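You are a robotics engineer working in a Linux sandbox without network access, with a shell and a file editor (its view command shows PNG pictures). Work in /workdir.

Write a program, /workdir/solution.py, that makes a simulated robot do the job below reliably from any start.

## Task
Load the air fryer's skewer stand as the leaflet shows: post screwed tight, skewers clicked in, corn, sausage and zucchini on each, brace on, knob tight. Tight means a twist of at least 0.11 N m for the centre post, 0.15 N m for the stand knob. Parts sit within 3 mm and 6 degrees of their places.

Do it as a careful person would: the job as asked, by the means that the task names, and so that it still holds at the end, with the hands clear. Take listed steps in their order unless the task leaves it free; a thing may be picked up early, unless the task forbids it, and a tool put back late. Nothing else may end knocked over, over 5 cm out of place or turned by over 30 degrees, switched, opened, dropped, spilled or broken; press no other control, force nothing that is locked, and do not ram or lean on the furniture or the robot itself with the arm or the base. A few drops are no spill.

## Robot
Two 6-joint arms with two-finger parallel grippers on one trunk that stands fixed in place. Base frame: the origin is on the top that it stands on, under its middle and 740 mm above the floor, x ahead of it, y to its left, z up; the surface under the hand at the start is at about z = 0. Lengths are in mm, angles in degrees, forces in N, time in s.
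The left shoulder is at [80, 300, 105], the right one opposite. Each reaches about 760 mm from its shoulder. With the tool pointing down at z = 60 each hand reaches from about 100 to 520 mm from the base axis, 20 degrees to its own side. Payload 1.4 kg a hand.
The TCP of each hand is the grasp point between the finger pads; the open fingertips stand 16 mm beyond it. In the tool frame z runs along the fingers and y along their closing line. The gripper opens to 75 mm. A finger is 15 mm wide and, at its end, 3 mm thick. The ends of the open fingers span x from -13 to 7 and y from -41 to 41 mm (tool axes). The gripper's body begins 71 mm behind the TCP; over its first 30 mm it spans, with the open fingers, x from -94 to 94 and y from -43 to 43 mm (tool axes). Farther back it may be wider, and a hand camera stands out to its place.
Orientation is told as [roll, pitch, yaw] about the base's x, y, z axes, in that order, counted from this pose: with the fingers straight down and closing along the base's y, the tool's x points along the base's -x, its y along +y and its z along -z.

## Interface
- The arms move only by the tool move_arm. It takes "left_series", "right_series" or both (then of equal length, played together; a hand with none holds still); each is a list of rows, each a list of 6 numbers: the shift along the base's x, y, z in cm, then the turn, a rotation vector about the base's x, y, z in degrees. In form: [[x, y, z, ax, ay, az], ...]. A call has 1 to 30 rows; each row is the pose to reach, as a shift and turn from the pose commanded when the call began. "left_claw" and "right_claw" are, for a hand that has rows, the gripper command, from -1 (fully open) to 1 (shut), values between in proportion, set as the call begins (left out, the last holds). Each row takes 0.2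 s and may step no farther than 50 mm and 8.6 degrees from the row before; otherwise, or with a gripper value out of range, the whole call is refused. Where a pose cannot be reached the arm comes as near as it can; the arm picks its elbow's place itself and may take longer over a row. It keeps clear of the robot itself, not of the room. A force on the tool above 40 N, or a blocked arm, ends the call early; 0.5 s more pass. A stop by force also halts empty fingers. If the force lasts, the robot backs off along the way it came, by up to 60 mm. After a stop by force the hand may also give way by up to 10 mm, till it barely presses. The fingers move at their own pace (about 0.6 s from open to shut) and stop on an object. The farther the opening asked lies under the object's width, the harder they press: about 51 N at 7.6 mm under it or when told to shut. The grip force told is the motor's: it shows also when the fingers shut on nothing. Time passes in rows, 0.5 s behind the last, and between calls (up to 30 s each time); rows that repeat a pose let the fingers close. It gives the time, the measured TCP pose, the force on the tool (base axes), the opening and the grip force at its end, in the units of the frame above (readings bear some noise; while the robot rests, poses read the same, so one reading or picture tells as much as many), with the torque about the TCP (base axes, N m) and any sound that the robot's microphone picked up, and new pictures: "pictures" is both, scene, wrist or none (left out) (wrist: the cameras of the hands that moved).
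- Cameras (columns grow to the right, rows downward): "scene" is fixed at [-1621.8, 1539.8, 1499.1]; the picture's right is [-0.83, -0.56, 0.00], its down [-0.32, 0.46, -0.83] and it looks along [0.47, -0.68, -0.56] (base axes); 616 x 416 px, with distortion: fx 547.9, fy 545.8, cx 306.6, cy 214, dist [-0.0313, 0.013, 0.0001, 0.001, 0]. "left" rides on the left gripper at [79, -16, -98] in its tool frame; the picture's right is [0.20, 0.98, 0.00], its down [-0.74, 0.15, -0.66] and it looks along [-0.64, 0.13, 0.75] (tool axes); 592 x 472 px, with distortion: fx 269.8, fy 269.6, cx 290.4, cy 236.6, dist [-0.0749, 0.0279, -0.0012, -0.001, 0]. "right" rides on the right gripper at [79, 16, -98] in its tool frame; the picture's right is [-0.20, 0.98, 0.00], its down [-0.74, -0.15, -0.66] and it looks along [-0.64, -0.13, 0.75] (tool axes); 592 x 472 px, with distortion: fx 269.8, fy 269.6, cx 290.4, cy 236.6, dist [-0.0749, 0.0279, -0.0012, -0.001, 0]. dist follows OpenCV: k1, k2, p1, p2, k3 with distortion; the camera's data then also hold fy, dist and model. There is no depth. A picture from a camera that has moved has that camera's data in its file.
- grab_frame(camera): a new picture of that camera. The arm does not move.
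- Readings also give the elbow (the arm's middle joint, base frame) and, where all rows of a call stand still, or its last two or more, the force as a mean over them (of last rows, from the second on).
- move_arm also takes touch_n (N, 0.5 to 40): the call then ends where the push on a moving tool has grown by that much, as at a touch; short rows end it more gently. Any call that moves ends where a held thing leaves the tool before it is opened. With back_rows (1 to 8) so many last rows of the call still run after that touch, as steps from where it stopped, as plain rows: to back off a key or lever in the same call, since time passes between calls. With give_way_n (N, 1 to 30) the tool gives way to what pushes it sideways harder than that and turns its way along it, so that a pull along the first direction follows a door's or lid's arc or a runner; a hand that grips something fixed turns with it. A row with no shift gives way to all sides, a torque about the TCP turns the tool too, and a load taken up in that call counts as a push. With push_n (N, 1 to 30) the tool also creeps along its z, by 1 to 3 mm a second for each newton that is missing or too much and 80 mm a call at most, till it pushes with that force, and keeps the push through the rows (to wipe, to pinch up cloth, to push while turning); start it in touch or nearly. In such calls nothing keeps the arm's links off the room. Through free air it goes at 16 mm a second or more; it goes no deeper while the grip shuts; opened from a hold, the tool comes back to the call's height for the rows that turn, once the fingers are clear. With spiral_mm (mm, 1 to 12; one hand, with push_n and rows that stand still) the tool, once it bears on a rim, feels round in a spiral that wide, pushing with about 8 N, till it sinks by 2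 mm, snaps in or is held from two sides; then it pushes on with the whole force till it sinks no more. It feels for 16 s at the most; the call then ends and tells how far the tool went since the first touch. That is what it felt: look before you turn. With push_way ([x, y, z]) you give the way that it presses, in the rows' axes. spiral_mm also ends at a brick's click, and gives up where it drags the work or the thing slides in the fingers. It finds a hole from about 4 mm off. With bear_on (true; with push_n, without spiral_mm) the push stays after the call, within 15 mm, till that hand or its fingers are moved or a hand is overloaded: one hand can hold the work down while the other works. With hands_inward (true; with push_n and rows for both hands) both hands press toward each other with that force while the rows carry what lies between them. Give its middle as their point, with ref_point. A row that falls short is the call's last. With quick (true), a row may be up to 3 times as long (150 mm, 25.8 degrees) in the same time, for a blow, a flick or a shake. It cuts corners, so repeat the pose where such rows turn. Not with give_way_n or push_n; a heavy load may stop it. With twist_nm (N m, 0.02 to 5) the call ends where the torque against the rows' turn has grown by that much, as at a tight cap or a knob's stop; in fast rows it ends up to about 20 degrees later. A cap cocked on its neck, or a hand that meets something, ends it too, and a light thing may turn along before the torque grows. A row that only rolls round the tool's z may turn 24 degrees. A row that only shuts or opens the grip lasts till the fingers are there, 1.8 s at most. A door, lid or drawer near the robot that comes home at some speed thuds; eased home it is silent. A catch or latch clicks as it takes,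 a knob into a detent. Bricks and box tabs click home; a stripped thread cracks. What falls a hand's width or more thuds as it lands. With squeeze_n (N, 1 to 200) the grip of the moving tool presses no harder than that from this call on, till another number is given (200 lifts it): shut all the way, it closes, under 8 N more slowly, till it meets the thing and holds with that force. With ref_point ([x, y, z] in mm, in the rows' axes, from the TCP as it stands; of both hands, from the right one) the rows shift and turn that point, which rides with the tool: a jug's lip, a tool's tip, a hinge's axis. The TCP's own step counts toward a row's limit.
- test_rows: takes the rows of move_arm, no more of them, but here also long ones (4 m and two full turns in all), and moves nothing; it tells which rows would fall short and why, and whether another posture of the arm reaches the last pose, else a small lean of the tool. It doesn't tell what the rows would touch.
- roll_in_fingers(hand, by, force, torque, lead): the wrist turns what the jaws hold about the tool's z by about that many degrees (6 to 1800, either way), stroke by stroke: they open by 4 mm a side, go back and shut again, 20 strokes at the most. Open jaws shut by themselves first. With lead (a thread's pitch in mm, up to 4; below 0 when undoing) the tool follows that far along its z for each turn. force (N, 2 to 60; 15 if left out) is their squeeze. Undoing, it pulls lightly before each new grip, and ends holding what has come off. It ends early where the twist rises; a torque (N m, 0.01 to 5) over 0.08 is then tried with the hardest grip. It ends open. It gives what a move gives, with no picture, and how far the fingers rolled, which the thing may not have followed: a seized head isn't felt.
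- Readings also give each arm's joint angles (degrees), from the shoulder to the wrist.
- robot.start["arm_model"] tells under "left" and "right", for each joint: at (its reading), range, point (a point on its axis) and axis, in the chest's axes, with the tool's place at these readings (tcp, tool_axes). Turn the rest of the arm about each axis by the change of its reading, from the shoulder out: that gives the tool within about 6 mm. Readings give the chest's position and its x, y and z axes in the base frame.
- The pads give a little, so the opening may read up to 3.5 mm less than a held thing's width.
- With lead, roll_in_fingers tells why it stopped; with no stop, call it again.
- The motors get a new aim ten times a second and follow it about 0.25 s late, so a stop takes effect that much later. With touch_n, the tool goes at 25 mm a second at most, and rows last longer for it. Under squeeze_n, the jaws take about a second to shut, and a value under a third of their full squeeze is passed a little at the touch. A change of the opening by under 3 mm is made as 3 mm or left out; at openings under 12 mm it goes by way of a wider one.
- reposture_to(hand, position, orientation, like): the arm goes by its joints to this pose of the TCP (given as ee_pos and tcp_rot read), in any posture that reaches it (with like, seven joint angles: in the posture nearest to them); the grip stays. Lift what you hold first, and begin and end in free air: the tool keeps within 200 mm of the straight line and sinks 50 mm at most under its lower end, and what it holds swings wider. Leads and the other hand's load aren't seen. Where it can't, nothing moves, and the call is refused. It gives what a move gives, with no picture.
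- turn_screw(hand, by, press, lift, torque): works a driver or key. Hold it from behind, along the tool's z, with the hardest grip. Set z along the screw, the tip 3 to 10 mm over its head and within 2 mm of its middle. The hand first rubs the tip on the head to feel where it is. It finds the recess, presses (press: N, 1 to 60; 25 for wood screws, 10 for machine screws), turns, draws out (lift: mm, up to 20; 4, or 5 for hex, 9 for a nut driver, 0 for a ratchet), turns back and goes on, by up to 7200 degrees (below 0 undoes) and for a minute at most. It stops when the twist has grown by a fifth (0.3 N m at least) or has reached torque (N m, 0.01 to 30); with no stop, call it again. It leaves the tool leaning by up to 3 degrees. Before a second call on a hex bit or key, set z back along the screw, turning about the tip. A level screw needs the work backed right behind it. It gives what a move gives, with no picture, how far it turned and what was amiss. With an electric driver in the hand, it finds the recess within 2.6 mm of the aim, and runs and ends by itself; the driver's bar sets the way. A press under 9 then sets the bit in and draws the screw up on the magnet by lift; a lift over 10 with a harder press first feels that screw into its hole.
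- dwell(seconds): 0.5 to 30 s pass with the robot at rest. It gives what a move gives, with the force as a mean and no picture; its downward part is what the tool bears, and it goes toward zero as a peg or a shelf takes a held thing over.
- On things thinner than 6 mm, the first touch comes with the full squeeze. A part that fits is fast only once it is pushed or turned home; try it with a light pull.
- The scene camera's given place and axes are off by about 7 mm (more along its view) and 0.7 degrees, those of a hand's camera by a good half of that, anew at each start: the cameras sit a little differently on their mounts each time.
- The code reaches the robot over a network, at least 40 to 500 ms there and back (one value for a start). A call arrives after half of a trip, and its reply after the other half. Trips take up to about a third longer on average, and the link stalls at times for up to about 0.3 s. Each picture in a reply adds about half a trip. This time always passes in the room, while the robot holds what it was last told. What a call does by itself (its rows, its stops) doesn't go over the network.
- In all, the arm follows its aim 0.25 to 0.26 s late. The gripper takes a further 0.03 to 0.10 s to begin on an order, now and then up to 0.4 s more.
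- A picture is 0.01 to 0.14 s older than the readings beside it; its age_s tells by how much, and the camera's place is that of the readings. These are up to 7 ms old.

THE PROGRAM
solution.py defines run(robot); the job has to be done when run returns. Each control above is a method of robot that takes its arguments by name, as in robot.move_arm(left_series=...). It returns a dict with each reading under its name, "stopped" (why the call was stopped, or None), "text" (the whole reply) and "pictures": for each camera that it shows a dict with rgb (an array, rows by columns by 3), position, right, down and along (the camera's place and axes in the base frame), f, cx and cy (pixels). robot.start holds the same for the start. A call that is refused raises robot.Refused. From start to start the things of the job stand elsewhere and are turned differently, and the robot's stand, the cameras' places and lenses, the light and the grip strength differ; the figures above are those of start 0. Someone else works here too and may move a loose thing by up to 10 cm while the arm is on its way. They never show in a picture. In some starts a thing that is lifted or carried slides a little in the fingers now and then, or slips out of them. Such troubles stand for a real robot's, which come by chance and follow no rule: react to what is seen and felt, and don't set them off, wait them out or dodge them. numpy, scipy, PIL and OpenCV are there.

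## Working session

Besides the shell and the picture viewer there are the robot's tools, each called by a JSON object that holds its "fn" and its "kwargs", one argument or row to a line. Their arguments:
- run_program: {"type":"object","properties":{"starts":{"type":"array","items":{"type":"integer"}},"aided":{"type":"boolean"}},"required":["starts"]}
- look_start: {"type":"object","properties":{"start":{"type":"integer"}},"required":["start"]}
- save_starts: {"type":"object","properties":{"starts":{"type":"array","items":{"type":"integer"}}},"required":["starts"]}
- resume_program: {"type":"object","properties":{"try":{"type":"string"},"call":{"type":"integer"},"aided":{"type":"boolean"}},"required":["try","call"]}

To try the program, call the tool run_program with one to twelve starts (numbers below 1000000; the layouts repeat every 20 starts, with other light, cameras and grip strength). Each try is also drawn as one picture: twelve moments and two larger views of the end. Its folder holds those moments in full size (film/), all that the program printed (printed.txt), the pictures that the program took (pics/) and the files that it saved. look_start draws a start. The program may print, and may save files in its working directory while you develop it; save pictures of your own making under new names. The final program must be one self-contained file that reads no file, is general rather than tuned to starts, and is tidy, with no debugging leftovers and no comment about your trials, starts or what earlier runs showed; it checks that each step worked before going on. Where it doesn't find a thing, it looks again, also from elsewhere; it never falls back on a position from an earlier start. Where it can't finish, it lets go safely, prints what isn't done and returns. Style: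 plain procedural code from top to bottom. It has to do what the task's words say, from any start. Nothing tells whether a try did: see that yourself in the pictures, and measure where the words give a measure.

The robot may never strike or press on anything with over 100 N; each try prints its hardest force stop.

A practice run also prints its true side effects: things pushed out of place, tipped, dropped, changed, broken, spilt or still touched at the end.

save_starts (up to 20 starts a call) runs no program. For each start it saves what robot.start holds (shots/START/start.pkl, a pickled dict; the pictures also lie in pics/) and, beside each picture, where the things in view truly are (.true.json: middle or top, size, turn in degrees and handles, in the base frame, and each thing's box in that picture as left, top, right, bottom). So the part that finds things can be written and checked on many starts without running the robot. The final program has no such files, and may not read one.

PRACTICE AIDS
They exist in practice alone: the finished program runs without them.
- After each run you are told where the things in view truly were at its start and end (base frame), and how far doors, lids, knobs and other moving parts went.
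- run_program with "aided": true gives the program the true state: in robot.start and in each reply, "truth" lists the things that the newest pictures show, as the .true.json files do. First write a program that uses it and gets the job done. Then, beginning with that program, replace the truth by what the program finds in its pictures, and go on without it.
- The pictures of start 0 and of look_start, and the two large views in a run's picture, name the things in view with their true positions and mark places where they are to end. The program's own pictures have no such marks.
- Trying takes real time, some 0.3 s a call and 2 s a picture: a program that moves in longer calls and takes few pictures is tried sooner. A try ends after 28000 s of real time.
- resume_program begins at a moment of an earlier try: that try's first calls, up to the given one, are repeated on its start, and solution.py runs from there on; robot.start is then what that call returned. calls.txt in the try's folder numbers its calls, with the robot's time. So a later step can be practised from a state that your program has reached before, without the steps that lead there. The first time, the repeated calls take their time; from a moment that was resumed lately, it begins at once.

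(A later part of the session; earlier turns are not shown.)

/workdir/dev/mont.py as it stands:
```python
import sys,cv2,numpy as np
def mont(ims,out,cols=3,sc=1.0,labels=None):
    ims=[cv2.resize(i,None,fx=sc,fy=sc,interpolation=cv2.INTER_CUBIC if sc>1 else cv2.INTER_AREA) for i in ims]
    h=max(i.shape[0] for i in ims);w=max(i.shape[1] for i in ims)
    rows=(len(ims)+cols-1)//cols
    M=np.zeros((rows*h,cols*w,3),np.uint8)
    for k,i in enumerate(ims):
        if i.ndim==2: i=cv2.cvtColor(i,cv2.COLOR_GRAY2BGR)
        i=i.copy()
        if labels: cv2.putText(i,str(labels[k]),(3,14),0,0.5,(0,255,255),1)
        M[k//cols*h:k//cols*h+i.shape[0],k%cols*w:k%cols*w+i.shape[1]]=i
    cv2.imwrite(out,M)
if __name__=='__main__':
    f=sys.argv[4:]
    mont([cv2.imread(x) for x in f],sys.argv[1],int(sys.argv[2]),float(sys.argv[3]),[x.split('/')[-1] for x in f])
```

```bash
cd /workdir && cat src/30_see.py src/40_calibrate.py
```

```text
# ---------------------------------------------------------------- pictures

def take_view(arm):
    picture = job.robot.grab_frame(camera=arm.side)["pictures"][arm.side]
    return make_view(arm, picture, read_angles(arm), opening(arm))


def make_view(arm, picture, angles, width):
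    view = Record(arm=arm, lens=picture, angles=angles, width=width, maps={})
    view.colour = cv2.GaussianBlur(picture["rgb"].astype(np.float32), (0, 0), 0.8)
    view.noise = float(np.median(np.linalg.norm(np.diff(view.colour, axis=1), axis=2)))
    place_view(view)
    return view


def place_view(view):
    view.tool = true_pose(view.arm, view.angles)
    view.pose = view.tool @ view.arm.mount
    view.hand = gripper_solids(view.width)
    view.beyond = []


def project(view, points):
    return through_lens(view.lens, (points - view.pose[:3, 3]) @ view.pose[:3, :3])


def through_lens(lens, local):
    depth = np.maximum(local[..., 2], 1.0)
    x, y = local[..., 0] / depth, local[..., 1] / depth
    k1, k2, p1, p2 = lens["dist"][:4]
    square = np.minimum(x * x + y * y, 4.0)
    radial = 1 + k1 * square + k2 * square ** 2
    return np.stack([lens["f"] * (x * radial + 2 * p1 * x * y + p2 * (square + 2 * x * x)) + lens["cx"],
                     lens["fy"] * (y * radial + 2 * p2 * x * y + p1 * (square + 2 * y * y)) + lens["cy"]], -1)


def sample(image, pixels):
    pixels = np.asarray(pixels, np.float32)
    return cv2.remap(image, pixels[..., 0], pixels[..., 1], cv2.INTER_LINEAR, borderMode=cv2.BORDER_REPLICATE)


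def in_picture(view, pixels, border=3):
    height, width = view.colour.shape[:2]
    return ((pixels > border) & (pixels < [width - 1 - border, height - 1 - border])).all(-1)


def hand_mask(view):
    if "hand" not in view.maps:
        mask = np.zeros(view.colour.shape[:2], np.uint8)
        for solid in view.hand:
            pixels = project(view, carry(view.tool, solid.corners))
            cv2.fillConvexPoly(mask, cv2.convexHull(np.round(pixels).astype(np.int32)), 1)
        view.maps["hand"] = cv2.dilate(mask, np.ones((9, 9), np.uint8)).astype(np.float32)
    return view.maps["hand"]


def behind_hand(eye, points, tool, solids, margin=1.2):
    """Which points a hand hides from an eye, or from each of many."""
    eye = carry(inverse(tool), eye)[..., None, :]
    rays = carry(inverse(tool), points) - eye
    hidden = np.zeros(rays.shape[:-1], bool)
    for solid in solids:
        height = eye @ solid.faces[:, :3].T + solid.faces[:, 3] - margin
        slope = rays @ solid.faces[:, :3].T
        meet = -height / np.where(np.abs(slope) < 1e-9, 1e-9, slope)
        hidden |= np.where(slope < 0, meet, 0).max(-1) < np.where(slope >= 0, meet, 1).min(-1).clip(max=1)
    return hidden


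def behind_thing(eye, points, thing, margin=-0.25):
    """Which points one of the thing's cylinders hides from an eye, or from each of many."""
    eye = carry(inverse(thing.pose), eye)[..., None, :]
    rays = carry(inverse(thing.pose), points) - eye
    climb = np.where(np.abs(rays[..., 2]) < 1e-6, 1e-6, rays[..., 2])
    hidden = np.zeros(climb.shape, bool)
    for x, y, radius, low, high in SHAPES[thing.kind].solids:
        ends = np.sort([(z - eye[..., 2]) / climb for z in (low - margin, high + margin)], axis=0).clip(0, 1)
        start, level = eye[..., :2] - (x, y), rays[..., :2]
        nearest = np.clip(-(level * start).sum(-1) / ((level ** 2).sum(-1) + 1e-9), *ends)
        distance = np.linalg.norm(start + level * nearest[..., None], axis=-1)
        hidden |= (ends[1] > ends[0]) & (distance < radius + margin)
    return hidden


def top_view(view, image, centre, half, height, scale=1.0):
    """The picture redrawn as seen from straight above a level plane; x runs along the columns."""
    steps = np.arange(-half, half + 1e-6, scale)
    x, y = np.meshgrid(centre[0] + steps, centre[1] + steps)
    points = np.stack([x, y, np.full_like(x, height)], -1)
    pixels = project(view, points)
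    return sample(image, pixels), in_picture(view, pixels) & (sample(hand_mask(view), pixels) < 0.5), points


# ---------------------------------------------------------------- fitting outlines to pictures

def outline(view, things, others=()):
    """The edges of some things that the camera can see, as rows of point, tangent and tint."""
    parts = []
    for thing in things:
        shape = SHAPES[thing.kind]
        eye = carry(inverse(thing.pose), view.pose[:3, 3])
        edges = [shape.edges]
        if fallen(thing):
            edges = [shape.edges[np.abs((shape.edges[:, 3:6] * unit(eye - shape.edges[:, :3])).sum(1)) < 0.75]]
        for x, y, radius, low, high, bevel in shape.drums:
            distance = np.hypot(eye[0] - x, eye[1] - y)
            for side in (-1, 1) if distance > 1.5 * radius and high - low > 6 else ():
                angle = np.arctan2(eye[1] - y, eye[0] - x) + side * np.arccos(radius / distance)
                ends = [[x + radius * np.cos(angle), y + radius * np.sin(angle), z] for z in (low + bevel, high - bevel)]
                edges.append(line(*ends, spacing=2.5))
        edges = np.vstack(edges)
        parts.append(np.c_[carry(thing.pose, edges[:, :3]), edges[:, 3:6] @ thing.pose[:3, :3].T, edges[:, 6]])
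    edges = np.vstack(parts)
    ahead = (edges[:, :3] - view.pose[:3, 3]) @ view.pose[:3, 2] > 30
    edges = edges[ahead & in_picture(view, project(view, edges[:, :3]))]
    for thing in [*things, *others]:
        edges = edges[~behind_thing(view.pose[:3, 3], edges[:, :3], thing)]
    for tool, solids in [(view.tool, view.hand), *view.beyond]:
        edges = edges[~behind_hand(view.pose[:3, 3], edges[:, :3], tool, solids)]
    return edges


def edge_normals(view, edges):
    pixels = project(view, edges[:, :3])
    along = unit(project(view, edges[:, :3] + 0.05 * edges[:, 3:6]) - pixels)
    return pixels, np.c_[-along[:, 1], along[:, 0]]


def slope_maps(view, blur):
    """For each tint, the way the picture changes at each pixel, as a vector of up to 127 steps."""
    if blur not in view.maps:
        slope = sum(part * cv2.Sobel(view.colour, cv2.CV_32F, *order, scale=1 / 8)
                    for part, order in ((1, (1, 0)), (1j, (0, 1))))
        slope /= np.sqrt((np.abs(slope) ** 2).sum(2) + 6 * view.noise ** 2)[..., None]
        maps = [(slope ** 2).sum(2)] + [slope @ tint for tint in TINTS[1:]]
        maps = [cv2.GaussianBlur(np.dstack([part.real, part.imag]), (0, 0), blur) for part in maps]
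        view.maps[blur] = np.round(np.clip(maps, -1, 1) * 127).astype(np.int8)
    return view.maps[blur]


def tally(view, things, shifts, blur, others):
    """How many points of the things' outline lie on a picture's edges at each of many shifts, and of how many."""
    edges = outline(view, things, others)
    if not len(edges):
        return np.zeros(len(shifts)), 0
    tints = edges[:, 6].astype(int)
    normals = edge_normals(view, edges)[1] @ [1, -1j]
    normals = np.where(tints == ANY, normals ** 2, normals * np.sign(tints))
    maps = slope_maps(view, blur)
    pixels = np.round(project(view, (edges[:, :3] + shifts[:, None]).astype(np.float32))).astype(int)
    columns, rows = pixels[..., 0].clip(0, maps.shape[2] - 1), pixels[..., 1].clip(0, maps.shape[1] - 1)
    slopes = maps[np.abs(tints), rows, columns].reshape(len(shifts), -1)
    return slopes @ np.c_[normals.real, -normals.imag].ravel().astype(np.float32) / 127, len(edges)


def match(views, things, shifts, blur=1.0, others=()):
    """How well the things' outline follows the pictures' edges at each of many shifts."""
    totals, counts = zip(*[tally(view, things, shifts, blur, others) for view in views])
    return sum(totals) / (sum(counts) + 25)


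def grid(*reaches, step):
    """All shifts within a reach along each axis."""
    axes = [np.arange(-int(reach / step), int(reach / step) + 1) * step for reach in reaches]
    return np.stack(np.meshgrid(*axes), -1).reshape(-1, 3)


def move_things(things, motion):
    for thing in things:
        thing.pose = motion @ thing.pose


def search(views, things, shifts, turns=((0, 0, 0),), blur=1.0, others=(), pivot=None):
    """Moves the things by the shift and the turn that match the pictures best; gives that match."""
    pivot, best = things[0].pose if pivot is None else pivot, (-np.inf, None)
    for vector in turns:
        motion = stepped(pivot, [0, 0, 0, *vector]) @ inverse(pivot)
        scores = match(views, [make_thing(thing.kind, motion @ thing.pose) for thing in things], shifts, blur, others)
        if scores.max() > best[0]:
            best = scores.max(), shifted(motion, shifts[scores.argmax()])
    move_things(things, best[1])
    return best[0]


def slide(views, thing, reach, step, others):
    """Shifts a thing over the table to its best match, allowing each picture to be a little off; gives that match."""
    shifts, slips = grid(reach, reach, 0, step=step), grid(4, 4, 0, step=step)
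    total, count = 0, 25
    for view in views:
        scores, edges = tally(view, [thing], shifts, 0.5 + step / 2, others)
        scores, strain = [values.reshape(int(np.sqrt(len(values))), -1) for values in (scores, (slips ** 2).sum(1))]
        total, count = total + grey_dilation(scores, structure=-0.006 * edges * strain), count + edges
    thing.pose = shifted(thing.pose, shifts[total.argmax()])
    return total.max() / count


def find_edges(view, pixels, normals, tints, reach):
    """The clearest colour step on each normal within reach: its offset and its strength."""
    offsets = np.arange(-reach - 1.5, reach + 1.6, 0.5)
    across = pixels[:, None] + offsets[None, :, None] * normals[:, None]
    colours = sum(sample(view.colour, across + k * normals[:, None, ::-1] * [1, -1]) for k in (-1.2, 0, 1.2)) / 3
    change = (colours[:, 3:-1] - colours[:, 1:-3] + 0.5 * (colours[:, 4:] - colours[:, :-4])) / 2
    contrasts = TINTS[np.abs(tints)] * np.sign(tints)[:, None]
    strength = np.where((tints == ANY)[:, None], np.linalg.norm(change, axis=2),
                        np.einsum("ntc,nc->nt", change, contrasts))
    offsets = offsets[3:-3]
    before, middle, after = strength[:, :-2], strength[:, 1:-1], strength[:, 2:]
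    peaks = np.where((middle >= before) & (middle >= after), middle, 0)
    best = np.argmax(np.sqrt(peaks.clip(0)) * (1 - 0.5 * (offsets / (reach + 0.5)) ** 2), axis=1)
    rows = np.arange(len(best))
    a, b, c = before[rows, best], middle[rows, best], after[rows, best]
    return offsets[best] + 0.25 * np.clip((a - c) / np.minimum(a - 2 * b + c, -1e-6), -2, 2), peaks[rows, best]


def fit(views, things, spread, pivot=None, reaches=(4, 3, 2, 2), others=()):
    """Moves the things as one body onto the pictures' edges; gives the share of the outline found.

    The spread tells how far they may lie off along and about the pivot's axes.
    """
    pivot = things[0].pose if pivot is None else pivot
    step, share = np.zeros(6), 0.0
    for reach in reaches:
        here = stepped(pivot, step)
        nudges = [stepped(pivot, step + 0.01 * change) @ inverse(here) for change in np.eye(6)]
        rows = [np.zeros((0, 8))]
        for view in views:
            edges = outline(view, things, others)
            if len(edges):
                pixels, normals = edge_normals(view, edges)
                offsets, strength = find_edges(view, pixels, normals, edges[:, 6].astype(int), reach)
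                slopes = [((project(view, carry(nudge, edges[:, :3])) - pixels) * normals).sum(1) / 0.01
                          for nudge in nudges]
                rows.append(np.c_[np.transpose(slopes), offsets, (strength / view.noise - 1).clip(0, 3) / 3])
        rows = np.vstack(rows)
        slopes, offsets, trust = rows[:, :6], rows[:, 6], rows[:, 7]
        change, prior = np.zeros(6), 1 / np.square(spread)
        for scale in (reach, reach / 2, reach / 4, reach / 4):
            weights = trust / (1 + ((offsets - slopes @ change) / scale) ** 2) / max(1, reach / 2) ** 2
            change = np.linalg.solve(slopes.T @ (slopes * weights[:, None]) + np.diag(prior),
                                     slopes.T @ (weights * offsets) - prior * step)
        step = step + change
        move_things(things, stepped(pivot, step) @ inverse(here))
        share = ((np.abs(offsets - slopes @ change) < 1) & (trust > 0.3)).sum() / (len(rows) + 10)
    return share


# ---------------------------------------------------------------- places to look from

def sample_outlooks(arm):
    """Notes many postures from which the camera looks down on the table, and the camera's poses."""
    postures = job.random.uniform([-50, -45, 35, 5, 40, -112], [70, 50, 125, 85, 140, 112], (8000, 6))
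    cameras = np.array([true_pose(arm, angles) @ arm.mount for angles in postures])
    downward = (cameras[:, 2, 2] < -0.35) & (cameras[:, 2, 3] > 130)
    arm.postures, arm.cameras = postures[downward], cameras[downward]


def sharpness(arm, points, steepness=2):
    """How well each outlook shows each point: about its pixels per mm, or zero if hidden."""
    view = make_view(arm, job.robot.start["pictures"][arm.side], arm.at, FULL_OPENING)
    rays = (points - arm.cameras[:, None, :3, 3]).astype(np.float32)
    local = rays @ arm.cameras[:, :3, :3].astype(np.float32)
    pixels, distance = through_lens(view.lens, local), np.linalg.norm(rays, axis=2)
    seen = in_picture(view, pixels, 12) & (sample(hand_mask(view), pixels) < 0.5) & (local[..., 2] > 0.6 * distance)
    return seen * view.lens["f"] / np.maximum(distance, 180) * np.abs(rays[..., 2] / distance) ** steepness


def go_to_best(arm, scores, margin=20):
    """Takes the arm to the best-scoring outlook that it can get to; gives its index."""
    for index in np.argsort(-scores)[:400]:
        if travel(arm, arm.postures[index], margin):
            return index
    raise Setback(f"the {arm.side} hand finds no place to look from")


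def scan(arm, points, count):
    """Yields pictures that together show all the points well."""
    sharp, need = sharpness(arm, points).clip(max=1.0), np.ones(len(points))
    for _ in range(count):
        index = go_to_best(arm, sharp @ need * job.random.uniform(0.85, 1, len(sharp)))
        need *= 1 - 0.8 * sharp[index]
        sharp[np.linalg.norm(arm.cameras[:, :3, 3] - arm.cameras[index, :3, 3], axis=1) < 60] = 0
        yield take_view(arm)


# ---------------------------------------------------------------- finding the dish, calibrating the arms

def blueness(view):
    red, blue = view.colour[..., 0], view.colour[..., 2]
    return np.clip(((blue - red) / (blue + red + 20) - 0.05) / 0.15, -1, 1)


def spot_dish(view, centre, half):
    """The place of the blue disc within half of a centre, or None."""
    top, seen, points = top_view(view, blueness(view), centre, half + 100, 15, 2.0)
    distance = np.hypot(*np.meshgrid(*[np.arange(-100, 101, 2.0)] * 2))
    pattern = ((distance > 66) & (distance < 90)) * 1.0 - ((distance > 90) & (distance < 100)) * 2.0
    scores = cv2.matchTemplate((top * seen).astype(np.float32), pattern.astype(np.float32), cv2.TM_CCORR)
    row, column = np.unravel_index(scores.argmax(), scores.shape)
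    return points[row + 50, column + 50] * [1, 1, 0] if scores.max() > 0.3 * np.abs(pattern).sum() else None


def sight_dish(view, centre, half):
    """The dish's pose as one picture alone tells it, or None."""
    place = spot_dish(view, centre, half)
    if place is None:
        return None
    dish, loose = make_thing("dish", frame(place)), [20, 20, 20, 5, 5, 10]
    search([view], [dish], grid(6, 6, 18, step=3), grid(0, 0, 60, step=4), 2.0)
    share = fit([view], [dish], loose, reaches=(10, 8, 5, 3, 2, 2))
    return dish.pose if share > 0.6 else None


def calibrate_camera(arm, views):
    """Finds where the camera sits on the hand from the fingers, which all pictures show alike."""
    picture = dict(views[0].lens, rgb=np.mean([view.lens["rgb"] for view in views], axis=0))
    view = make_view(arm, picture, views[0].angles, FULL_OPENING)
    view.hand = []
    fingers = make_thing("fingers", view.tool)
    search([view], [fingers], grid(8, 7, 13, step=1.0) @ view.pose[:3, :3].T)
    if fit([view], [fingers], [3, 3, 4, 0.25, 0.25, 0.25], view.pose) > 0.5:
        arm.mount = inverse(fingers.pose) @ view.pose


def calibrate_joints(arm):
    """Finds the joints' offsets and the base's tilt that make all sightings of the dish agree.

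    A sighting is the joint readings with the dish's pose in the camera's frame. Gives the dish's
    pose and the number of sightings that fit.
    """
    foot = frame(arm.points[0])

    def misfit(unknown):
        arm.offset = np.r_[0, unknown[:5]]
        arm.base = stepped(foot, [0, 0, *unknown[5:8], 0]) @ inverse(foot)
        dish = frame([*unknown[8:10], 0], turn([0, 0, unknown[10]]))
        steps = np.array([step_between(dish, true_pose(arm, angles) @ arm.mount @ seen) for angles, seen in arm.sightings])
        steps[:, 5] = (steps[:, 5] + 60) % 120 - 60
        return np.r_[(steps / spreads).ravel(), unknown[:8] / [2, 2, 3, 3, 3, 2, 1, 1]]

    spreads = [[0.2 + np.linalg.norm(seen[:3, 3]) / 500] * 3 + [0.2] * 3 for _, seen in arm.sightings]
    last = true_pose(arm, arm.sightings[-1][0]) @ arm.mount @ arm.sightings[-1][1]
    unknown = np.r_[arm.offset[1:], 0, 0, 0, last[:2, 3], heading_of(last)]
    for loss in ("soft_l1", "cauchy"):
        unknown = least_squares(misfit, unknown, loss=loss, f_scale=2.0).x
    misfits = np.abs(misfit(unknown)[:-8]).reshape(-1, 6).max(1)
    return frame([*unknown[8:10], 0], turn([0, 0, unknown[10]])), (misfits < 5).sum()


def calibrate(arm):
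    """Looks at the dish from very different postures to learn how the arm's readings are off."""
    middle = np.array([300.0, 0, 0])
    sample_outlooks(arm)
    for view in scan(arm, middle + grid(120, 160, 0, step=40), 6):
        dish = sight_dish(view, middle, 260)
        if dish is not None:
            break
    expect(dish is not None, "the dish is not to be seen")
    views, arm.sightings = [view], [(view.angles, inverse(view.pose) @ dish)]
    while len(views) < 16:
        sharp = sharpness(arm, dish[:3, 3] + np.vstack([ring(12) * 100, SPOKES]))
        novelty = np.min([np.linalg.norm((arm.postures - view.angles) / [30, 25, 25, 20, 35, 80], axis=1)
                          for view in views], axis=0)
        go_to_best(arm, novelty * sharp.mean(1) * (sharp > 0).mean(1) ** 4)
        views.append(take_view(arm))
        seen = sight_dish(views[-1], dish[:3, 3], 150)
        if seen is not None:
            dish = frame(seen[:3, 3] * [1, 1, 0])
            arm.sightings.append((views[-1].angles, inverse(views[-1].pose) @ seen))
        if len(arm.sightings) >= 5:
            calibrate_camera(arm, views)
            dish, fitting = calibrate_joints(arm)
            if fitting >= 5:
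                sample_outlooks(arm)
                return dish
    raise Setback(f"the {arm.side} arm could not be calibrated")


def refine_calibration(arm):
    """Adds sightings from close above the dish, where the hand will work."""
    middle = job.dish.pose[:3, 3]
    for aside, tilt, height in ((-75, 5, 60), (-35, 20, 90), (0, 10, 50), (35, 5, 90), (75, 20, 70)):
        for extra in (0, 10, 20, 30):
            axes = tool_axes(bearing(arm, middle) + aside, tilt + extra)
            goal = solve(arm, frame(middle + height * UP - axes[:, 2] * [70, 70, 0] + axes[:, 0] * [15, 15, 0], axes))
            if goal is not None and travel(arm, goal, 15):
                view = take_view(arm)
                seen = sight_dish(view, middle, 120)
                if seen is not None:
                    expect(np.linalg.norm(seen[:2, 3] - middle[:2]) < 12, "the dish has been moved")
                    arm.sightings.append((view.angles, inverse(view.pose) @ seen))
                break
    return calibrate_joints(arm)[0]


def align_arms(dishes):
    """Shifts and swings both arms' bases so that they see the dish in one place; gives that pose."""
    def motions(unknown):
        return [stepped(frame(arm.points[0]), [x, y, 0, 0, 0, swing]) @ frame(-arm.points[0])
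                for arm, (x, y, swing) in zip(job.arms, unknown.reshape(2, 3))]

    def misfit(unknown):
        step = step_between(*[motion @ dish for motion, dish in zip(motions(unknown), dishes)])
        return np.r_[5 * step[:2], (step[5] + 60) % 120 - 60, unknown / ([6, 6, 2.5] * 2)]

    corrections = motions(least_squares(misfit, np.zeros(6)).x)
    for arm, motion in zip(job.arms, corrections):
        arm.base = motion @ arm.base
    return corrections[1] @ dishes[1]
```

```bash
cd /workdir && export OMP_NUM_THREADS=1; python3 dev/v4.py -v 2 | grep -E "knob|skewer|post|^2"; sed -n 1,60p dev/lib.py
```

```text
2 71 n 15 min [('skewer', 0.3), ('knob', 0.3), ('post', 0.37)] rej [('skewer', 0.54, 0), ('skewer', 0.53, 0)] [3.6 0. ] ['MISS skewer [383. 228.  61.]', 'MISS knob [420.  57.  15.]']
   found knob 0.43 [418.14  55.49  15.58] 32
   found knob 0.3 [388. 227.  19.] 0
   found knob 0.24 [385. 180.  19.] 0
   found knob 0.27 [384. 140.  19.] 0
   found knob 0.11 [106.54 288.76  27.  ] 0
   found knob 0.19 [117.03 329.12  15.  ] 90
   found knob 0.14 [ 214. -423.   19.] 0
   found skewer 0.53 [380.06 139.7   29.  ] 0
   found skewer 0.54 [383.99 183.65  29.  ] 0
   found skewer 0.54 [384.91 227.61  29.  ] 0
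   found skewer 0.54 [383. 184.  29.] 0
   found skewer 0.52 [380. 139.  29.] 0
   found skewer 0.0 [434.64  70.85  23.  ] 86
   found skewer 0.0 [120.32 311.68  11.38] 53
   found skewer 0.0 [124.52 347.18   9.  ] 96
   found skewer 0.53 [385. 229.  29.] 0
   found skewer 0.3 [ 225.47 -439.15    9.  ] 96
   found skewer 0.0 [ 269.14 -446.61   23.  ] 112
   found skewer 0.0 [381.78  56.06   9.  ] 80
   found skewer 0.0 [125.15 362.57   9.  ] 96
   found skewer 0.0 [226.67 228.71  23.  ] 112
   found post 0.37 [378.14  94.74  85.  ] 0
   found post 0.23 [409.51  71.42  21.  ] 87
   found post 0.14 [ 256.82 -183.96   11.  ] 87
   found post 0.37 [378.  95.  85.] 0
   found post 0.0 [128.24 516.24  13.  ] 101
   found post 0.14 [ 217.12 -100.37   27.  ] 73
   found post 0.0 [ 281.12 -192.44   21.  ] 73
   found post 0.2 [ 221.3  -163.56   11.  ] 87
   found post 0.0 [ 219.25 -111.93   12.08] 113
   found post 0.0 [ 305.03 -195.54   11.  ] 87
   found post 0.0 [149.98 516.88  21.  ] 73
   found post 0.0 [250.03 -77.92  17.  ] 87
   found post 0.0 [ 318.51 -188.68   11.  ] 87
   found post 0.0 [305.77 251.87  23.  ] 101
   found post 0.0 [227.32 209.94  11.  ] 87
import sys,pickle,glob,json,time,os
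sys.path.insert(0,'/workdir/dev')
from mont import mont
exec(compile(''.join(open(f).read() for f in sorted(glob.glob('/workdir/'+os.environ.get('SRC','src')+'/*.py'))),'SRC','exec'))
np.set_printoptions(linewidth=200,suppress=True,precision=2)
def draw(view,things,others=(),sc=2,crop=None,gamma=.7,col=(0,0,255)):
    im=(255*(view.lens['rgb'][:,:,::-1]/255.)**gamma).astype('uint8');im=cv2.resize(im,None,fx=sc,fy=sc,interpolation=cv2.INTER_CUBIC)
    e=outline(view,things,others) if things else np.zeros((0,7))
    U=(project(view,e[:,:3])+.5)*sc-.5
    for u in U: cv2.circle(im,tuple(np.round(u*16).astype(int)),12,col,-1,cv2.LINE_AA,4)
    if crop:
        c=(U.min(0)+U.max(0))/2 if len(U) else np.array([300,200])*sc
        x=int(np.clip(c[0]-crop[0]/2,0,im.shape[1]-crop[0]));y=int(np.clip(c[1]-crop[1]/2,0,im.shape[0]-crop[1]))
        im=im[y:y+crop[1],x:x+crop[0]]
    return im
def load_views(d):
    D=pickle.load(open(d+'/views.pkl','rb'))
    if 'views' not in D:
        D['views']=[];f=open(d+'/stream.pkl','rb')
        while f.peek(1): D['views'].append(pickle.load(f))
    return D
def load(run):
    D=load_views(f'/workdir/runs/{run}');job.robot=Record(start=D['start']);job.reply=D['start'];job.random=np.random.default_rng(0)
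    job.arms=job.left,job.right=make_arm('left'),make_arm('right');V=[]
    for a in job.arms: a.mount0=a.mount.copy();a.offset,a.mount,a.base=(tuple(D['cal'][a.side])+(frame(),))[:3]
    for r in D['views']:
        v=make_view(getattr(job,r['side']),r['pic'],r['angles'],r['width']);v.rec=r;v.tag=r['tag'];V.append(v)
    return V
def truth_dish(V):
    t=[t for v in V for t in v.rec['truth'] or [] if t['name']=='drip dish'][0]
    return frame([*t['centre'][:2],0],turn([0,0,t['yaw']+90]))
def note(*a): pass
def log(*a): print(*a)
def scene(v):
    """restore job.things as at view v"""
    job.things=[]
    for k,p,m,h in v.rec['things']:
        t=make_thing(k,p.copy());t.mounted=m;job.things.append(t)
        if k=='dish': job.dish=t
        if h: v.arm.held=t
KIND = {"drip dish": "dish", "centre post": "post", "skewer": "skewer", "corn wheel": "corn", "sausage piece": "sausage", "zucchini round": "zucchini", "three-armed brace": "brace", "stand knob": "knob","vegetable board":"vegetable board","skewer board":"skewer board","skewer stand leaflet":"leaflet"}
RUNS={int(d.split('start')[1]):os.path.basename(d) for d in glob.glob('/workdir/runs/01[67]_start*')}
def truths(V):
    """true things (kind, centre in my frame, tilt, yaw)"""
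    L=[]
    for T in [job.robot.start['truth']]+[v.rec['truth'] for v in V]:
        for t in T or []:
            if t['name'] in KIND and not any(o['name']==t['name'] and np.linalg.norm(np.array(o['centre'])-t['centre'])<15 for o in L): L.append(t)
    d=[t for t in L if t['name']=='drip dish'][0]
    dish=[p for k,p,m,h in V[-1].rec['things'] if k=='dish'][0]
    C=frame([0,0,0],turn([0,0,(heading_of(dish)-d['yaw']-90+60)%120-60]));C[:2,3]=dish[:2,3]-(C[:3,:3]@d['centre'])[:2]
    job.dish=make_thing('dish',dish);job.things=[job.dish]
    return [Record(kind=KIND[t['name']],centre=carry(C,t['centre']),tilt=t['tilt'],yaw=t['yaw']+90+heading_of(C),low=t['foot_top_z'][0]) for t in L]
def load_ck(path, park_arms=True):
    st,start,nc=pickle.load(open(path,'rb')); vars(job).update(st); job.robot=Record(start=start); job.reply=dict(job.reply)
    if park_arms:
        for oa in job.arms:
            p=forward(oa,np.array([-35.0,-25,95,80,90,0])); job.reply[oa.side+'_ee_pos']=p[:3,3]; job.reply[oa.side+'_tcp_rot']=Rotation.from_matrix(p[:3,:3]@TOOL_DOWN).as_euler('xyz',degrees=True); oa.command=p
job.last_seen=[]
```

```bash
cd /workdir && cat src/60_handle.py
```

```text
# ---------------------------------------------------------------- choosing a grip

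PAD = np.array([-1.0, 0.0, 8.0])
TIPS = np.array([FINGER_FRONT[0], FINGER_BACK[0]]) * [1, 0, 1]
PARTS = {
    "post": Record(tip=62.0, elsewhere=0, width=22.0, spare=14, squeeze=200, sway=3.0, seat=8.0, entry=10.0),
    "skewer": Record(tip=27.0, elsewhere=-30, width=3.6, spare=18, squeeze=200, sway=0.2, seat=8.0, entry=10.0),
    "corn": Record(tip=4.0, elsewhere=8, width=43.0, spare=14, squeeze=6, sway=0.4, seat=30.0, entry=74.0),
    "sausage": Record(tip=4.0, elsewhere=8, width=33.0, spare=14, squeeze=6, sway=0.4, seat=48.0, entry=56.0),
    "zucchini": Record(tip=4.0, elsewhere=8, width=39.0, spare=14, squeeze=6, sway=0.4, seat=66.0, entry=38.0),
    "brace": Record(tip=4.5, elsewhere=0, width=26.0, spare=12, squeeze=200, sway=3.0, seat=90.0, entry=24.0),
    "knob": Record(tip=4.0, elsewhere=8, width=30.0, spare=14, squeeze=200, sway=0.5, seat=102.0, entry=12.0),
}
TIGHT = {"post": 0.11, "knob": 0.15}
FASTENED = ("skewer", *TIGHT)
HEADINGS = np.arange(0, 360, 10)
LOOK_HEIGHT = 45.0


def grip_pose(heading, tilt, tip):
    """The tool's pose in a thing's own frame, with the fingertips at some height on it."""
    axes = tool_axes(heading, tilt)
    return frame((tip - ((TIPS - PAD) @ axes[2]).min()) * UP - axes @ PAD, axes)


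def grip_on(thing, heading, tilt, higher=0):
    """The tool's pose in a thing's own frame; a lying rod is pinched high up, with the fingertips on the ground."""
    if not fallen(thing):
        return grip_pose(heading, tilt, PARTS[thing.kind].tip + higher)
    tool = thing.pose @ grip_pose(heading, tilt, PARTS["post"].tip + higher)
    tips = carry(tool, TIPS)
    return inverse(thing.pose) @ shifted(tool, np.clip(ground_at(tips[0]) + 2 - tips[:, 2].min(), 0, 8.5) * UP)


def firm(kind, grip):
    """Whether a grip is good enough to press or screw a thing home."""
    return carry(inverse(grip), PAD)[2] < PARTS[kind].tip + 16 and (kind not in TIGHT or lean(grip) > 135)


def in_seat(thing, seat):
    step = step_between(job.dish.pose @ seat, thing.pose)
    return np.hypot(*step[:2]) < 5 and step[2] < PARTS[thing.kind].entry and lean(thing.pose) < 15


def rate_line(arm, tool, length, solids, around, ease=1.0):
    """How good a straight way up from a tool pose is: its clearance, cut down near the joints' limits."""
    rating = 15.0
    for height in np.linspace(length, 0, 2 + int(length / 20)):
        pose = shifted(tool, height * UP)
        angles = solve(arm, pose)
        if angles is None:
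            return -np.inf
        rating = min(rating, clearance(pose, solids, around, ease), 2 * joint_room(arm, angles) - 3, angles[2] - 25)
        if rating < 0:
            break
    return rating - 0.01 * abs(angles[5])


def rate_seat(arm, kind, seat, grip):
    """How well the hand can bring a thing to its seat, with the thing turned by each of the HEADINGS."""
    part = PARTS[kind]
    solids = hand_solids(arm, part.width + 10)
    around = surroundings(arm, [thing for thing in known(kind) if in_seat(thing, seat)])
    return np.array([rate_line(arm, stepped(job.dish.pose @ seat, [0, 0, 7, 0, 0, heading]) @ inverse(grip),
                               part.entry + 13, solids, around) for heading in HEADINGS])


def rate_mounting(arm, kind, seat, grip):
    """Like rate_seat, but a thing that is to be screwed with this grip needs room for a quarter turn."""
    ratings = rate_seat(arm, kind, seat, grip)
    return np.min([np.roll(ratings, k) for k in range(9 if kind in TIGHT and firm(kind, grip) else 1)], axis=0)


def rate_headings(arm, thing, seat, tilt):
    """How well a thing can be seated if it is gripped at some tilt and at each of the HEADINGS."""
    ratings = rate_mounting(arm, thing.kind, seat, inverse(grip_on(thing, 0, tilt)))
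    return np.tile(ratings.reshape(3, -1).max(0), 3) if thing.kind == "brace" else np.full(len(HEADINGS), ratings.max())


def plan_grips(arm, thing, seat):
    """The grips with which the arm can take a thing and, if given a seat, seat it; each after its rating."""
    part, plans = PARTS[thing.kind], []
    solids, around = hand_solids(arm, part.width + part.spare), surroundings(arm, [thing])
    if seat is not None:
        ways = product(range(60, 71, 5) if fallen(thing) else range(-20, 61, 10), [0])
    else:
        ways = product(range(-130, 131, 5), {0, part.elsewhere if fallen(thing) or lean(thing.pose) < 60 else 0})
    for tilt, higher in ways:
        limits = np.full(len(HEADINGS), 15.0) if seat is None else rate_headings(arm, thing, seat, tilt)
        for heading, limit in zip(HEADINGS[limits > 0], limits[limits > 0]):
            tool = grip_on(thing, heading, tilt, higher)
            taking = rate_line(arm, thing.pose @ tool, LOOK_HEIGHT, solids, around, 3.5)
            if taking > 0 and (not fallen(thing) or abs((thing.pose @ tool)[2, 1]) < 0.1):
                rating = np.sqrt(taking * limit) - 0.08 * abs(tilt - 10) - 2 * bool(higher)
                plans.append((rating + job.random.normal(0, 0.5 * job.attempt), thing, inverse(tool)))
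    return plans


def free_spots(arm):
    """Places on the table or on a board with room for the held thing, the best first."""
    radius = 55 if arm.held.kind in RACKED else SHAPES[arm.held.kind].radius
    cloud = np.vstack([cloud_of([thing for thing in job.things if thing is not arm.held]), job.fixed])
    cloud, handy, spots = cloud[cloud[:, 2] > BOARD_TOP + 2], np.array([270, arm.sign * 220, 0]), []
    for spot in handy + grid(100, 260, 0, step=20):
        edge, room = abs(off_board(spot)[0]) - radius, np.linalg.norm((cloud - spot)[:, :2], axis=1).min() - radius
        if edge > 0 and room > 15 and off_dish(spot) > radius:
            worth = min(room, edge + 30, 50) + 1.5 * ground_at(spot) - 0.1 * np.linalg.norm(spot - handy)
            spots.append((worth, spot + ground_at(spot) * UP))
    return [spot for _, spot in sorted(spots, key=lambda entry: -entry[0])]


def plan_setting_down(arm, spot):
    """The tool's best pose to leave the held thing at a spot and the pose that the thing will rest in, or None.

    A rod is laid so that it can be taken at a slant; other things are left so that they tip upright.
    """
    kind, plans = arm.held.kind, [(0, None)]
    solids, around = hand_solids(arm, PARTS[kind].width + 10), surroundings(arm)
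    level, centred = lying(kind) if kind in RACKED else np.eye(3), frame(-SHAPES[kind].height / 2 * UP)
    tilts = [0] if kind in RACKED else range(-40, 41, 20)
    for heading, tilt, flip in product(HEADINGS, tilts, (0, 180) if kind in FOODS else (0,)):
        left, resting = [make_thing(kind, frame(spot, turn(heading * UP) @ axes) @ centred)
                         for axes in (level @ turn((flip + tilt) * arm.grip[1, :3]), level)]
        for thing in (left, resting):
            thing.pose = shifted(thing.pose, (spot - lowest_point(thing))[2] * UP)
        tool = left.pose @ inverse(arm.grip)
        tools = [shifted(tool, max(spot[2] + 1 - carry(tool, TIPS)[:, 2].min(), 0) * UP)]
        tools += [resting.pose @ grip_on(resting, 0, 60)] * (kind in RACKED)
        rating = min(rate_line(arm, shifted(tool, 2 * UP), LOOK_HEIGHT, solids, around, 3.5) for tool in tools)
        plans.append((rating * (1 - 0.012 * abs(tilt)) * lean(tools[0]) / 180, (tools[0], resting.pose)))
    return max(plans, key=lambda plan: plan[0])[1]


# ---------------------------------------------------------------- picking things up

def glide(arm, start, end, pace):
    """Moves the tool along a straight line with its joints kept loose. False if it was stopped."""
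    postures = straight(arm, start, end, pace)
    expect(postures is not None, f"the {arm.side} arm cannot reach that far")
    return play(arm, wiggled(postures[:-1], 2.3, 2.3) + postures[-1:])


def holds(arm):
    return arm.held is not None and opening(arm) > 1.3


def descent(arm, goal, inward):
    """The outermost postures of the hand's way down to a pose, had that been some way nearer to the arm's foot."""
    goal = shifted(goal, inward * unit((arm.points[0] - goal[:3, 3]) * [1, 1, 0]))
    postures = straight(arm, shifted(goal, LOOK_HEIGHT * UP), goal, 12)
    return postures and wiggled(np.repeat(postures, 2, axis=0), 2.5, 2.5)


def next_up(kind, seat):
    """The things of a kind to choose from: one that is in the seat, else for the first attempts one that has fallen."""
    things = known(kind)
    expect(things, f"no {kind} is to be seen")
    strays = [thing for thing in things if thing.manner != "standing" or off_dish(thing.pose[:3, 3]) < 0]
    return [thing for thing in things if in_seat(thing, seat)] or job.attempt < 3 and strays or things


def approach(kind, seat):
    """Takes an open hand over the thing of that kind that it can grip best; gives the arm, the thing and the grip.

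    If no grip will do for the seat, it picks one with which the thing can be moved to a better place.
    """
    part, things = PARTS[kind], next_up(kind, seat)
    for inward, direct, arm in product((6, 0), (True, False), job.arms[::-1] if kind in FOODS else job.arms):
        park(other_arm(arm))
        plans = [plan for thing in things if direct or fallen(thing) or kind not in RACKED
                 for plan in plan_grips(arm, thing, seat if direct else None)]
        set_opening(arm, part.width + part.spare)
        for rating, thing, grip in sorted(plans, key=lambda plan: -plan[0])[:300]:
            goal = thing.pose @ inverse(grip)
            if travel(arm, solve(arm, shifted(goal, LOOK_HEIGHT * UP)), 4, descent(arm, goal, inward)):
                log("plan", arm.side, kind, direct, inward, round(rating, 1), "tilt", round(180 - lean(grip)), "of", len(plans))
                settle(arm, shifted(goal, LOOK_HEIGHT * UP), 2)
                arm.direct = direct
                return arm, thing, grip
    raise Setback(f"no hand can get to the {kind}")


def look_closely(arm, thing, seat):
    """Finds the thing under the hand afresh; tells how many times the usual error it lies off its noted pose."""
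    view, noted = take_view(arm), make_thing(thing.kind, thing.pose, thing.manner)
    others, planned = [other for other in job.things if other is not thing], thing.pose
    if in_seat(thing, seat):
        expect(measure_stand(view) > 0.4, "the stand is not where it was")
        seen = locate_in_seat([view], thing.kind, seat, others)
    else:
        seen = locate([view], thing.kind, middle_of(thing)[:3, 3], 15, others)
        noted.score = slide([view], noted, 15, 1, others) * right_colour([view], noted, others)
        seen = noted if noted.score > seen.score - 0.05 else seen
    sway = 3 if lean(seen.pose) > 1 else 0.4
    share = fit([view], [seen], [3, 3, 1, sway, sway, 3], middle_of(seen), others=others)
    note("seen", view, [seen], share, seen.score, seen is noted)
    expect(share > 0.3 and share * seen.score > 0.08, f"the {thing.kind} is not where it was")
    thing.pose, thing.manner = turned_like(seen, planned), seen.manner
    change = step_between(planned, thing.pose)
    return max(np.linalg.norm(change[:3]) / 10, np.linalg.norm(change[3:]) / 6)


def hover(kind, seat):
    """Brings an open hand over a thing that it has seen there and can get down to; gives the arm, thing and goal."""
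    for leeway in (1, 1, 2.5):
        arm, thing, grip = approach(kind, seat)
        error = look_closely(arm, thing, seat)
        goal = thing.pose @ inverse(grip)
        if error < leeway and descent(arm, goal, 0) and allowed(arm, descent(arm, goal, 0)):
            return arm, thing, goal
    raise Setback(f"no grip on the {kind} holds up to a close look")


def take_hold(kind, seat):
    """Grips a thing of that kind where it is; gives the arm."""
    part = PARTS[kind]
    arm, thing, goal = hover(kind, seat)
    expect(glide(arm, tool_pose(arm), goal, 5), f"the hand was stopped beside the {kind}")
    settle(arm, goal, 1.5)
    expect(np.linalg.norm(tool_pose(arm)[:3, 3] - goal[:3, 3]) < 6, f"the hand does not get down beside the {kind}")
    if fallen(thing) and kind == "skewer":
        glide(arm, goal, shifted(goal, -6 * UP), 1)
    set_opening(arm, 0, part.squeeze)
    call("dwell", seconds=0.5)
    log("gripped", step_between(goal, tool_pose(arm)), state(arm))
    if abs(opening(arm) - part.width + 0.8) > 1.3 + 0.07 * part.width:
        set_opening(arm, part.width + part.spare)
        raise Setback(f"the fingers missed the {kind}")
    arm.held, arm.source, arm.grip = thing, thing.pose, inverse(tool_pose(arm)) @ thing.pose
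    arm.sway = 3.0 if lean(thing.pose) > 3 else part.sway
    return arm


def lift(arm, seat):
    """Takes the thing straight up; a long one that slides down in the fingers is lifted that much more."""
    thing, here, height = arm.held, tool_pose(arm), 35.0
    if in_seat(thing, seat):
        height = PARTS[thing.kind].entry + 15 - offset_from(arm, seat)[2]
    expect(glide(arm, here, shifted(here, height * UP), 3) and holds(arm), f"the {thing.kind} did not come up")
    if thing.kind in RACKED and not fallen(thing):
        view = take_view(arm)
        thing.pose = view.tool @ arm.grip
        sunk = (thing.pose - locate_in_hand([view], thing, arm.sway).pose)[2, 3]
        note("lifted", view, [thing], sunk)
        if sunk > 8:
            arm.grip = inverse(view.tool) @ shifted(thing.pose, -sunk * UP)
            rise(arm, sunk)


def let_go(arm):
    """Opens the fingers and takes the hand straight up, over the top of the stand."""
    thing = arm.held
    thing.pose = tool_pose(arm) @ arm.grip
    if not holds(arm):
        thing.pose = frame(thing.pose[:3, 3] * [1, 1, 0])
    set_opening(arm, PARTS[thing.kind].width + 10)
    arm.held = arm.grip = None
    rise(arm, max(132 - tool_pose(arm)[2, 3], 25))


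def set_down(arm, goal):
    """Leaves the held thing where the tool has some pose. False if the hand cannot get there."""
    if not any(travel(arm, solve(arm, shifted(goal, height * UP)), 2, descent(arm, goal, 0)) for height in (35, 70, 110)):
        return False
    glide(arm, tool_pose(arm), shifted(goal, 15 * UP), 3)
    settle(arm, shifted(goal, 15 * UP))
    glide(arm, tool_pose(arm), shifted(goal, -2 * UP), 0.8)
    let_go(arm)
    return True


def set_aside(arm):
    """Leaves the held thing at a free place from where it is easily taken again, or else puts it back."""
    thing = arm.held
    park(other_arm(arm))
    for spot in free_spots(arm)[:30]:
        plan = plan_setting_down(arm, spot)
        if plan and set_down(arm, plan[0]):
            thing.pose, thing.manner = plan[1], "lying" if thing.kind in RACKED else "standing"
            log("set aside", thing.kind, spot)
            return
    put_back(arm)


def put_back(arm):
    """Sets the held thing down where it was taken from, or else right below."""
    if not set_down(arm, arm.source @ inverse(arm.grip)):
        height = cloud_of([make_thing(arm.held.kind, tool_pose(arm) @ arm.grip)])[:, 2].min()
        glide(arm, tool_pose(arm), shifted(tool_pose(arm), -height * UP), 2)
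        let_go(arm)


# ---------------------------------------------------------------- lining a held thing up with its seat

def stand():
    return [job.dish] + [thing for thing in job.things if thing.mounted]


def measure_stand(view):
    """Finds the stand in a picture, near where it was; gives the share of its outline seen."""
    others = [thing for thing in job.things if thing not in stand()]
    level = frame([*job.dish.pose[:2, 3], 0], turn([0, 0, heading_of(job.dish.pose)]))
    for step in (1.0, 2.5):
        move_things(stand(), level @ inverse(job.dish.pose))
        search([view], stand(), grid(6 * step, 6 * step, 3, step=step), grid(0, 0, 3 * step, step=1.5), step, others)
        share = fit([view], stand(), [3, 3, 2, 0.4, 0.4, 3], None, (3, 2, 2), others)
        if share > 0.45:
            break
    return share


def place_by_stand(view):
    """Moves a picture's camera so that it shows the stand where that is noted; gives the picture."""
    before = job.dish.pose
    share = measure_stand(view)
    note("side stand", view, stand(), share)
    motion = before @ inverse(job.dish.pose)
    move_things(stand(), motion)
    view.pose, view.tool = motion @ view.pose, motion @ view.tool
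    expect(share > 0.4, f"the {view.arm.side} hand does not see the stand")
    return view


def find_stand(arm):
    """Looks for the stand, which may have been moved."""
    for view in scan(arm, job.dish.pose[:3, 3] + grid(160, 160, 0, step=40), 5):
        place = spot_dish(view, job.dish.pose[:3, 3], 130)
        if place is not None:
            move_things(stand(), frame(place - job.dish.pose[:3, 3]))
            search([view], stand(), grid(8, 8, 0, step=2), grid(0, 0, 56, step=4), 2.0)
            if measure_stand(view) > 0.5:
                return
    raise Setback("the stand is not to be seen")


def locate_in_seat(views, kind, seat, others):
    """The thing of some kind that best explains the pictures at a seat or on its way down to it."""
    thing = make_thing(kind, job.dish.pose @ seat)
    shifts = np.arange(-5, PARTS[kind].entry + 2)[:, None, None] * UP + grid(1, 1, 0, step=1)
    spins = grid(0, 0, 58 * (kind == "brace"), step=2)
    thing.score = search(views, [thing], shifts.reshape(-1, 3), spins, others=others)
    thing.score *= right_colour(views, thing, others)
    return thing


def watch(watcher, thing, sight, hands=(), postures=()):
    """Sets a hand where it sees a thing at the stand across some line of sight.

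    It has to see past the hands (each a pose and solids) and leave the other arm room for the postures.
    """
    points = cloud_of([thing])
    points = np.vstack([carry(job.dish.pose, ring(12) * 90 + 16 * UP), points[::len(points) // 24]])
    eyes, middle = watcher.cameras[:, :3, 3], points[12:].mean(0)
    sharp = sharpness(watcher, points, 0)
    for tool, solids in hands:
        sharp *= ~behind_hand(eyes, points, tool, solids)
    for other in stand():
        sharp *= ~behind_thing(eyes, points, other)
    across = np.linalg.norm(np.cross(unit(middle - eyes), unit(sight)), axis=1)
    steep = np.clip(2 * unit(eyes - job.dish.pose[:3, 3])[:, 2], 0, 1)
    scores = sharp[:, 12:].mean(1) * (sharp[:, :12] > 0).mean(1) * across * steep ** 2
    for _ in range(8):
        index = go_to_best(watcher, scores * job.random.uniform(0.8, 1, len(eyes)), 35)
        if not postures or allowed(other_arm(watcher), postures, "other arm"):
            break
        scores[np.linalg.norm(eyes - eyes[index], axis=1) < 50] = 0


def locate_in_hand(views, thing, sway):
    """The held thing as it best explains the pictures: about where it was, unless it has clearly slid."""
    across = views[0].tool[:3, 1]
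    along = unit(cross(across, thing.pose[:3, 2]))
    axes = np.array([along, across, cross(along, across)])
    pivot, others = frame(carry(views[0].tool, PAD), axes.T), [other for other in job.things if other is not thing]
    still, slid = make_thing(thing.kind, thing.pose), make_thing(thing.kind, thing.pose)
    loose = sway if thing.kind == "skewer" else 3.0
    turns, reach = grid(0, 5.5 * loose, 16 * (thing.kind == "brace"), step=4), (12, 2, 16)
    if thing.kind in RACKED:
        slid.pose, reach = stepped(slid.pose, [0, 0, -16, 0, 0, 0]), (4, 2, 32)
    search(views, [slid], grid(*reach, step=2) @ axes, turns, 1.5, others, pivot)
    for trial, sway in ((still, sway), (slid, loose)):
        search(views, [trial], grid(5, 2, 7, step=1.0) @ axes, grid(0, 2 * sway, 0, step=2), 1.0, others, pivot)
        trial.share = fit(views, [trial], [2, 1, 2, sway / 3, sway, 3], pivot, (3, 2, 2), others)
        trial.score = match(views, [trial], np.zeros((1, 3)), others=others)[0]
    log("hold", thing.kind, round(still.score, 2), round(slid.score, 2), step_between(still.pose, slid.pose))
    return slid if slid.score > still.score + 0.06 else still


def measure_hold(arm):
    """Finds the stand, and how the held thing sits between the fingers, in pictures from both hands."""
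    thing, view = arm.held, take_view(arm)
    expect(holds(arm), f"the {thing.kind} slipped out of the fingers")
    thing.pose = view.tool @ arm.grip
    share = measure_stand(view)
    note("own stand", view, stand(), share)
    expect(share > 0.4, "the stand is not where it was")
    side_view = take_view(other_arm(arm))
    side_view.beyond = [(view.tool, hand_solids(arm, opening(arm)))]
    seen = locate_in_hand([view, place_by_stand(side_view)], thing, arm.sway)
    thing.pose = seen.pose
    note("held", [view, side_view], [thing], seen.share, seen.score)
    expect(seen.share > 0.41 and seen.score > 0.15, f"the {thing.kind} is not seen in the fingers")
    log("slid", thing.kind, step_between(arm.grip, inverse(view.tool) @ thing.pose))
    arm.grip = inverse(view.tool) @ thing.pose


def holding_at(arm, seat, height, heading=0.0):
    """The tool's pose that has the held thing at some height over its seat."""
    return stepped(job.dish.pose @ seat, [0, 0, height, 0, 0, heading]) @ inverse(arm.grip)


def offset_from(arm, seat):
    return step_between(job.dish.pose @ seat, tool_pose(arm) @ arm.grip)


def in_sight(arm, seat, heading):
    """The share of the held thing's foot that the stand leaves in its own camera's view, just over the seat."""
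    tool, cloud = holding_at(arm, seat, PARTS[arm.held.kind].entry + 5, heading), SHAPES[arm.held.kind].cloud
    eye, points = (tool @ arm.mount)[:3, 3], carry(tool @ arm.grip, cloud[cloud[:, 2] < 23])
    return 1 - np.any([behind_thing(eye, points, other, 3) for other in stand()], axis=0).mean()


def line_up(arm, seat):
    """Carries the held thing over its seat and has the other hand watch.

    Gives the seat, turned as suits the hand, or None if there is no room for the hand with this grip.
    """
    kind, part = arm.held.kind, PARTS[arm.held.kind]
    park(other_arm(arm))
    ratings = rate_mounting(arm, kind, seat, arm.grip)
    if kind == "brace":
        ratings[HEADINGS % 120 > 0] = -np.inf
    ratings *= [0.1 + in_sight(arm, seat, heading) for heading in HEADINGS]
    if ratings.max() <= 0:
        return None
    seat = stepped(seat, [0, 0, 0, 0, 0, HEADINGS[ratings.argmax()]])
    expect(travel(arm, solve(arm, holding_at(arm, seat, part.entry + 20)), 5), f"the {kind} did not get to the stand")
    tool = holding_at(arm, seat, part.entry + 8)
    held, hand = make_thing(kind, tool @ arm.grip), (tool, hand_solids(arm, opening(arm)))
    lowest = [solve(arm, shifted(tool, aside - 25 * UP), 0.5) for aside in ring(6) * 20]
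    watch(other_arm(arm), held, (middle_of(held) - tool @ arm.mount)[:3, 3], [hand],
          [angles for angles in lowest if angles is not None])
    return seat


def aim(arm, seat):
    """Measures and corrects until the held thing hangs just over the seat."""
    for _ in range(5):
        measure_hold(arm)
        goal = holding_at(arm, seat, PARTS[arm.held.kind].entry + 5)
        change = step_between(tool_pose(arm), goal)
        log("offset", offset_from(arm, seat), "change", change)
        settle(arm, goal)
        if np.linalg.norm(change[:3]) < 3.5 and np.linalg.norm(change[3:]) < 1.5:
            break
```

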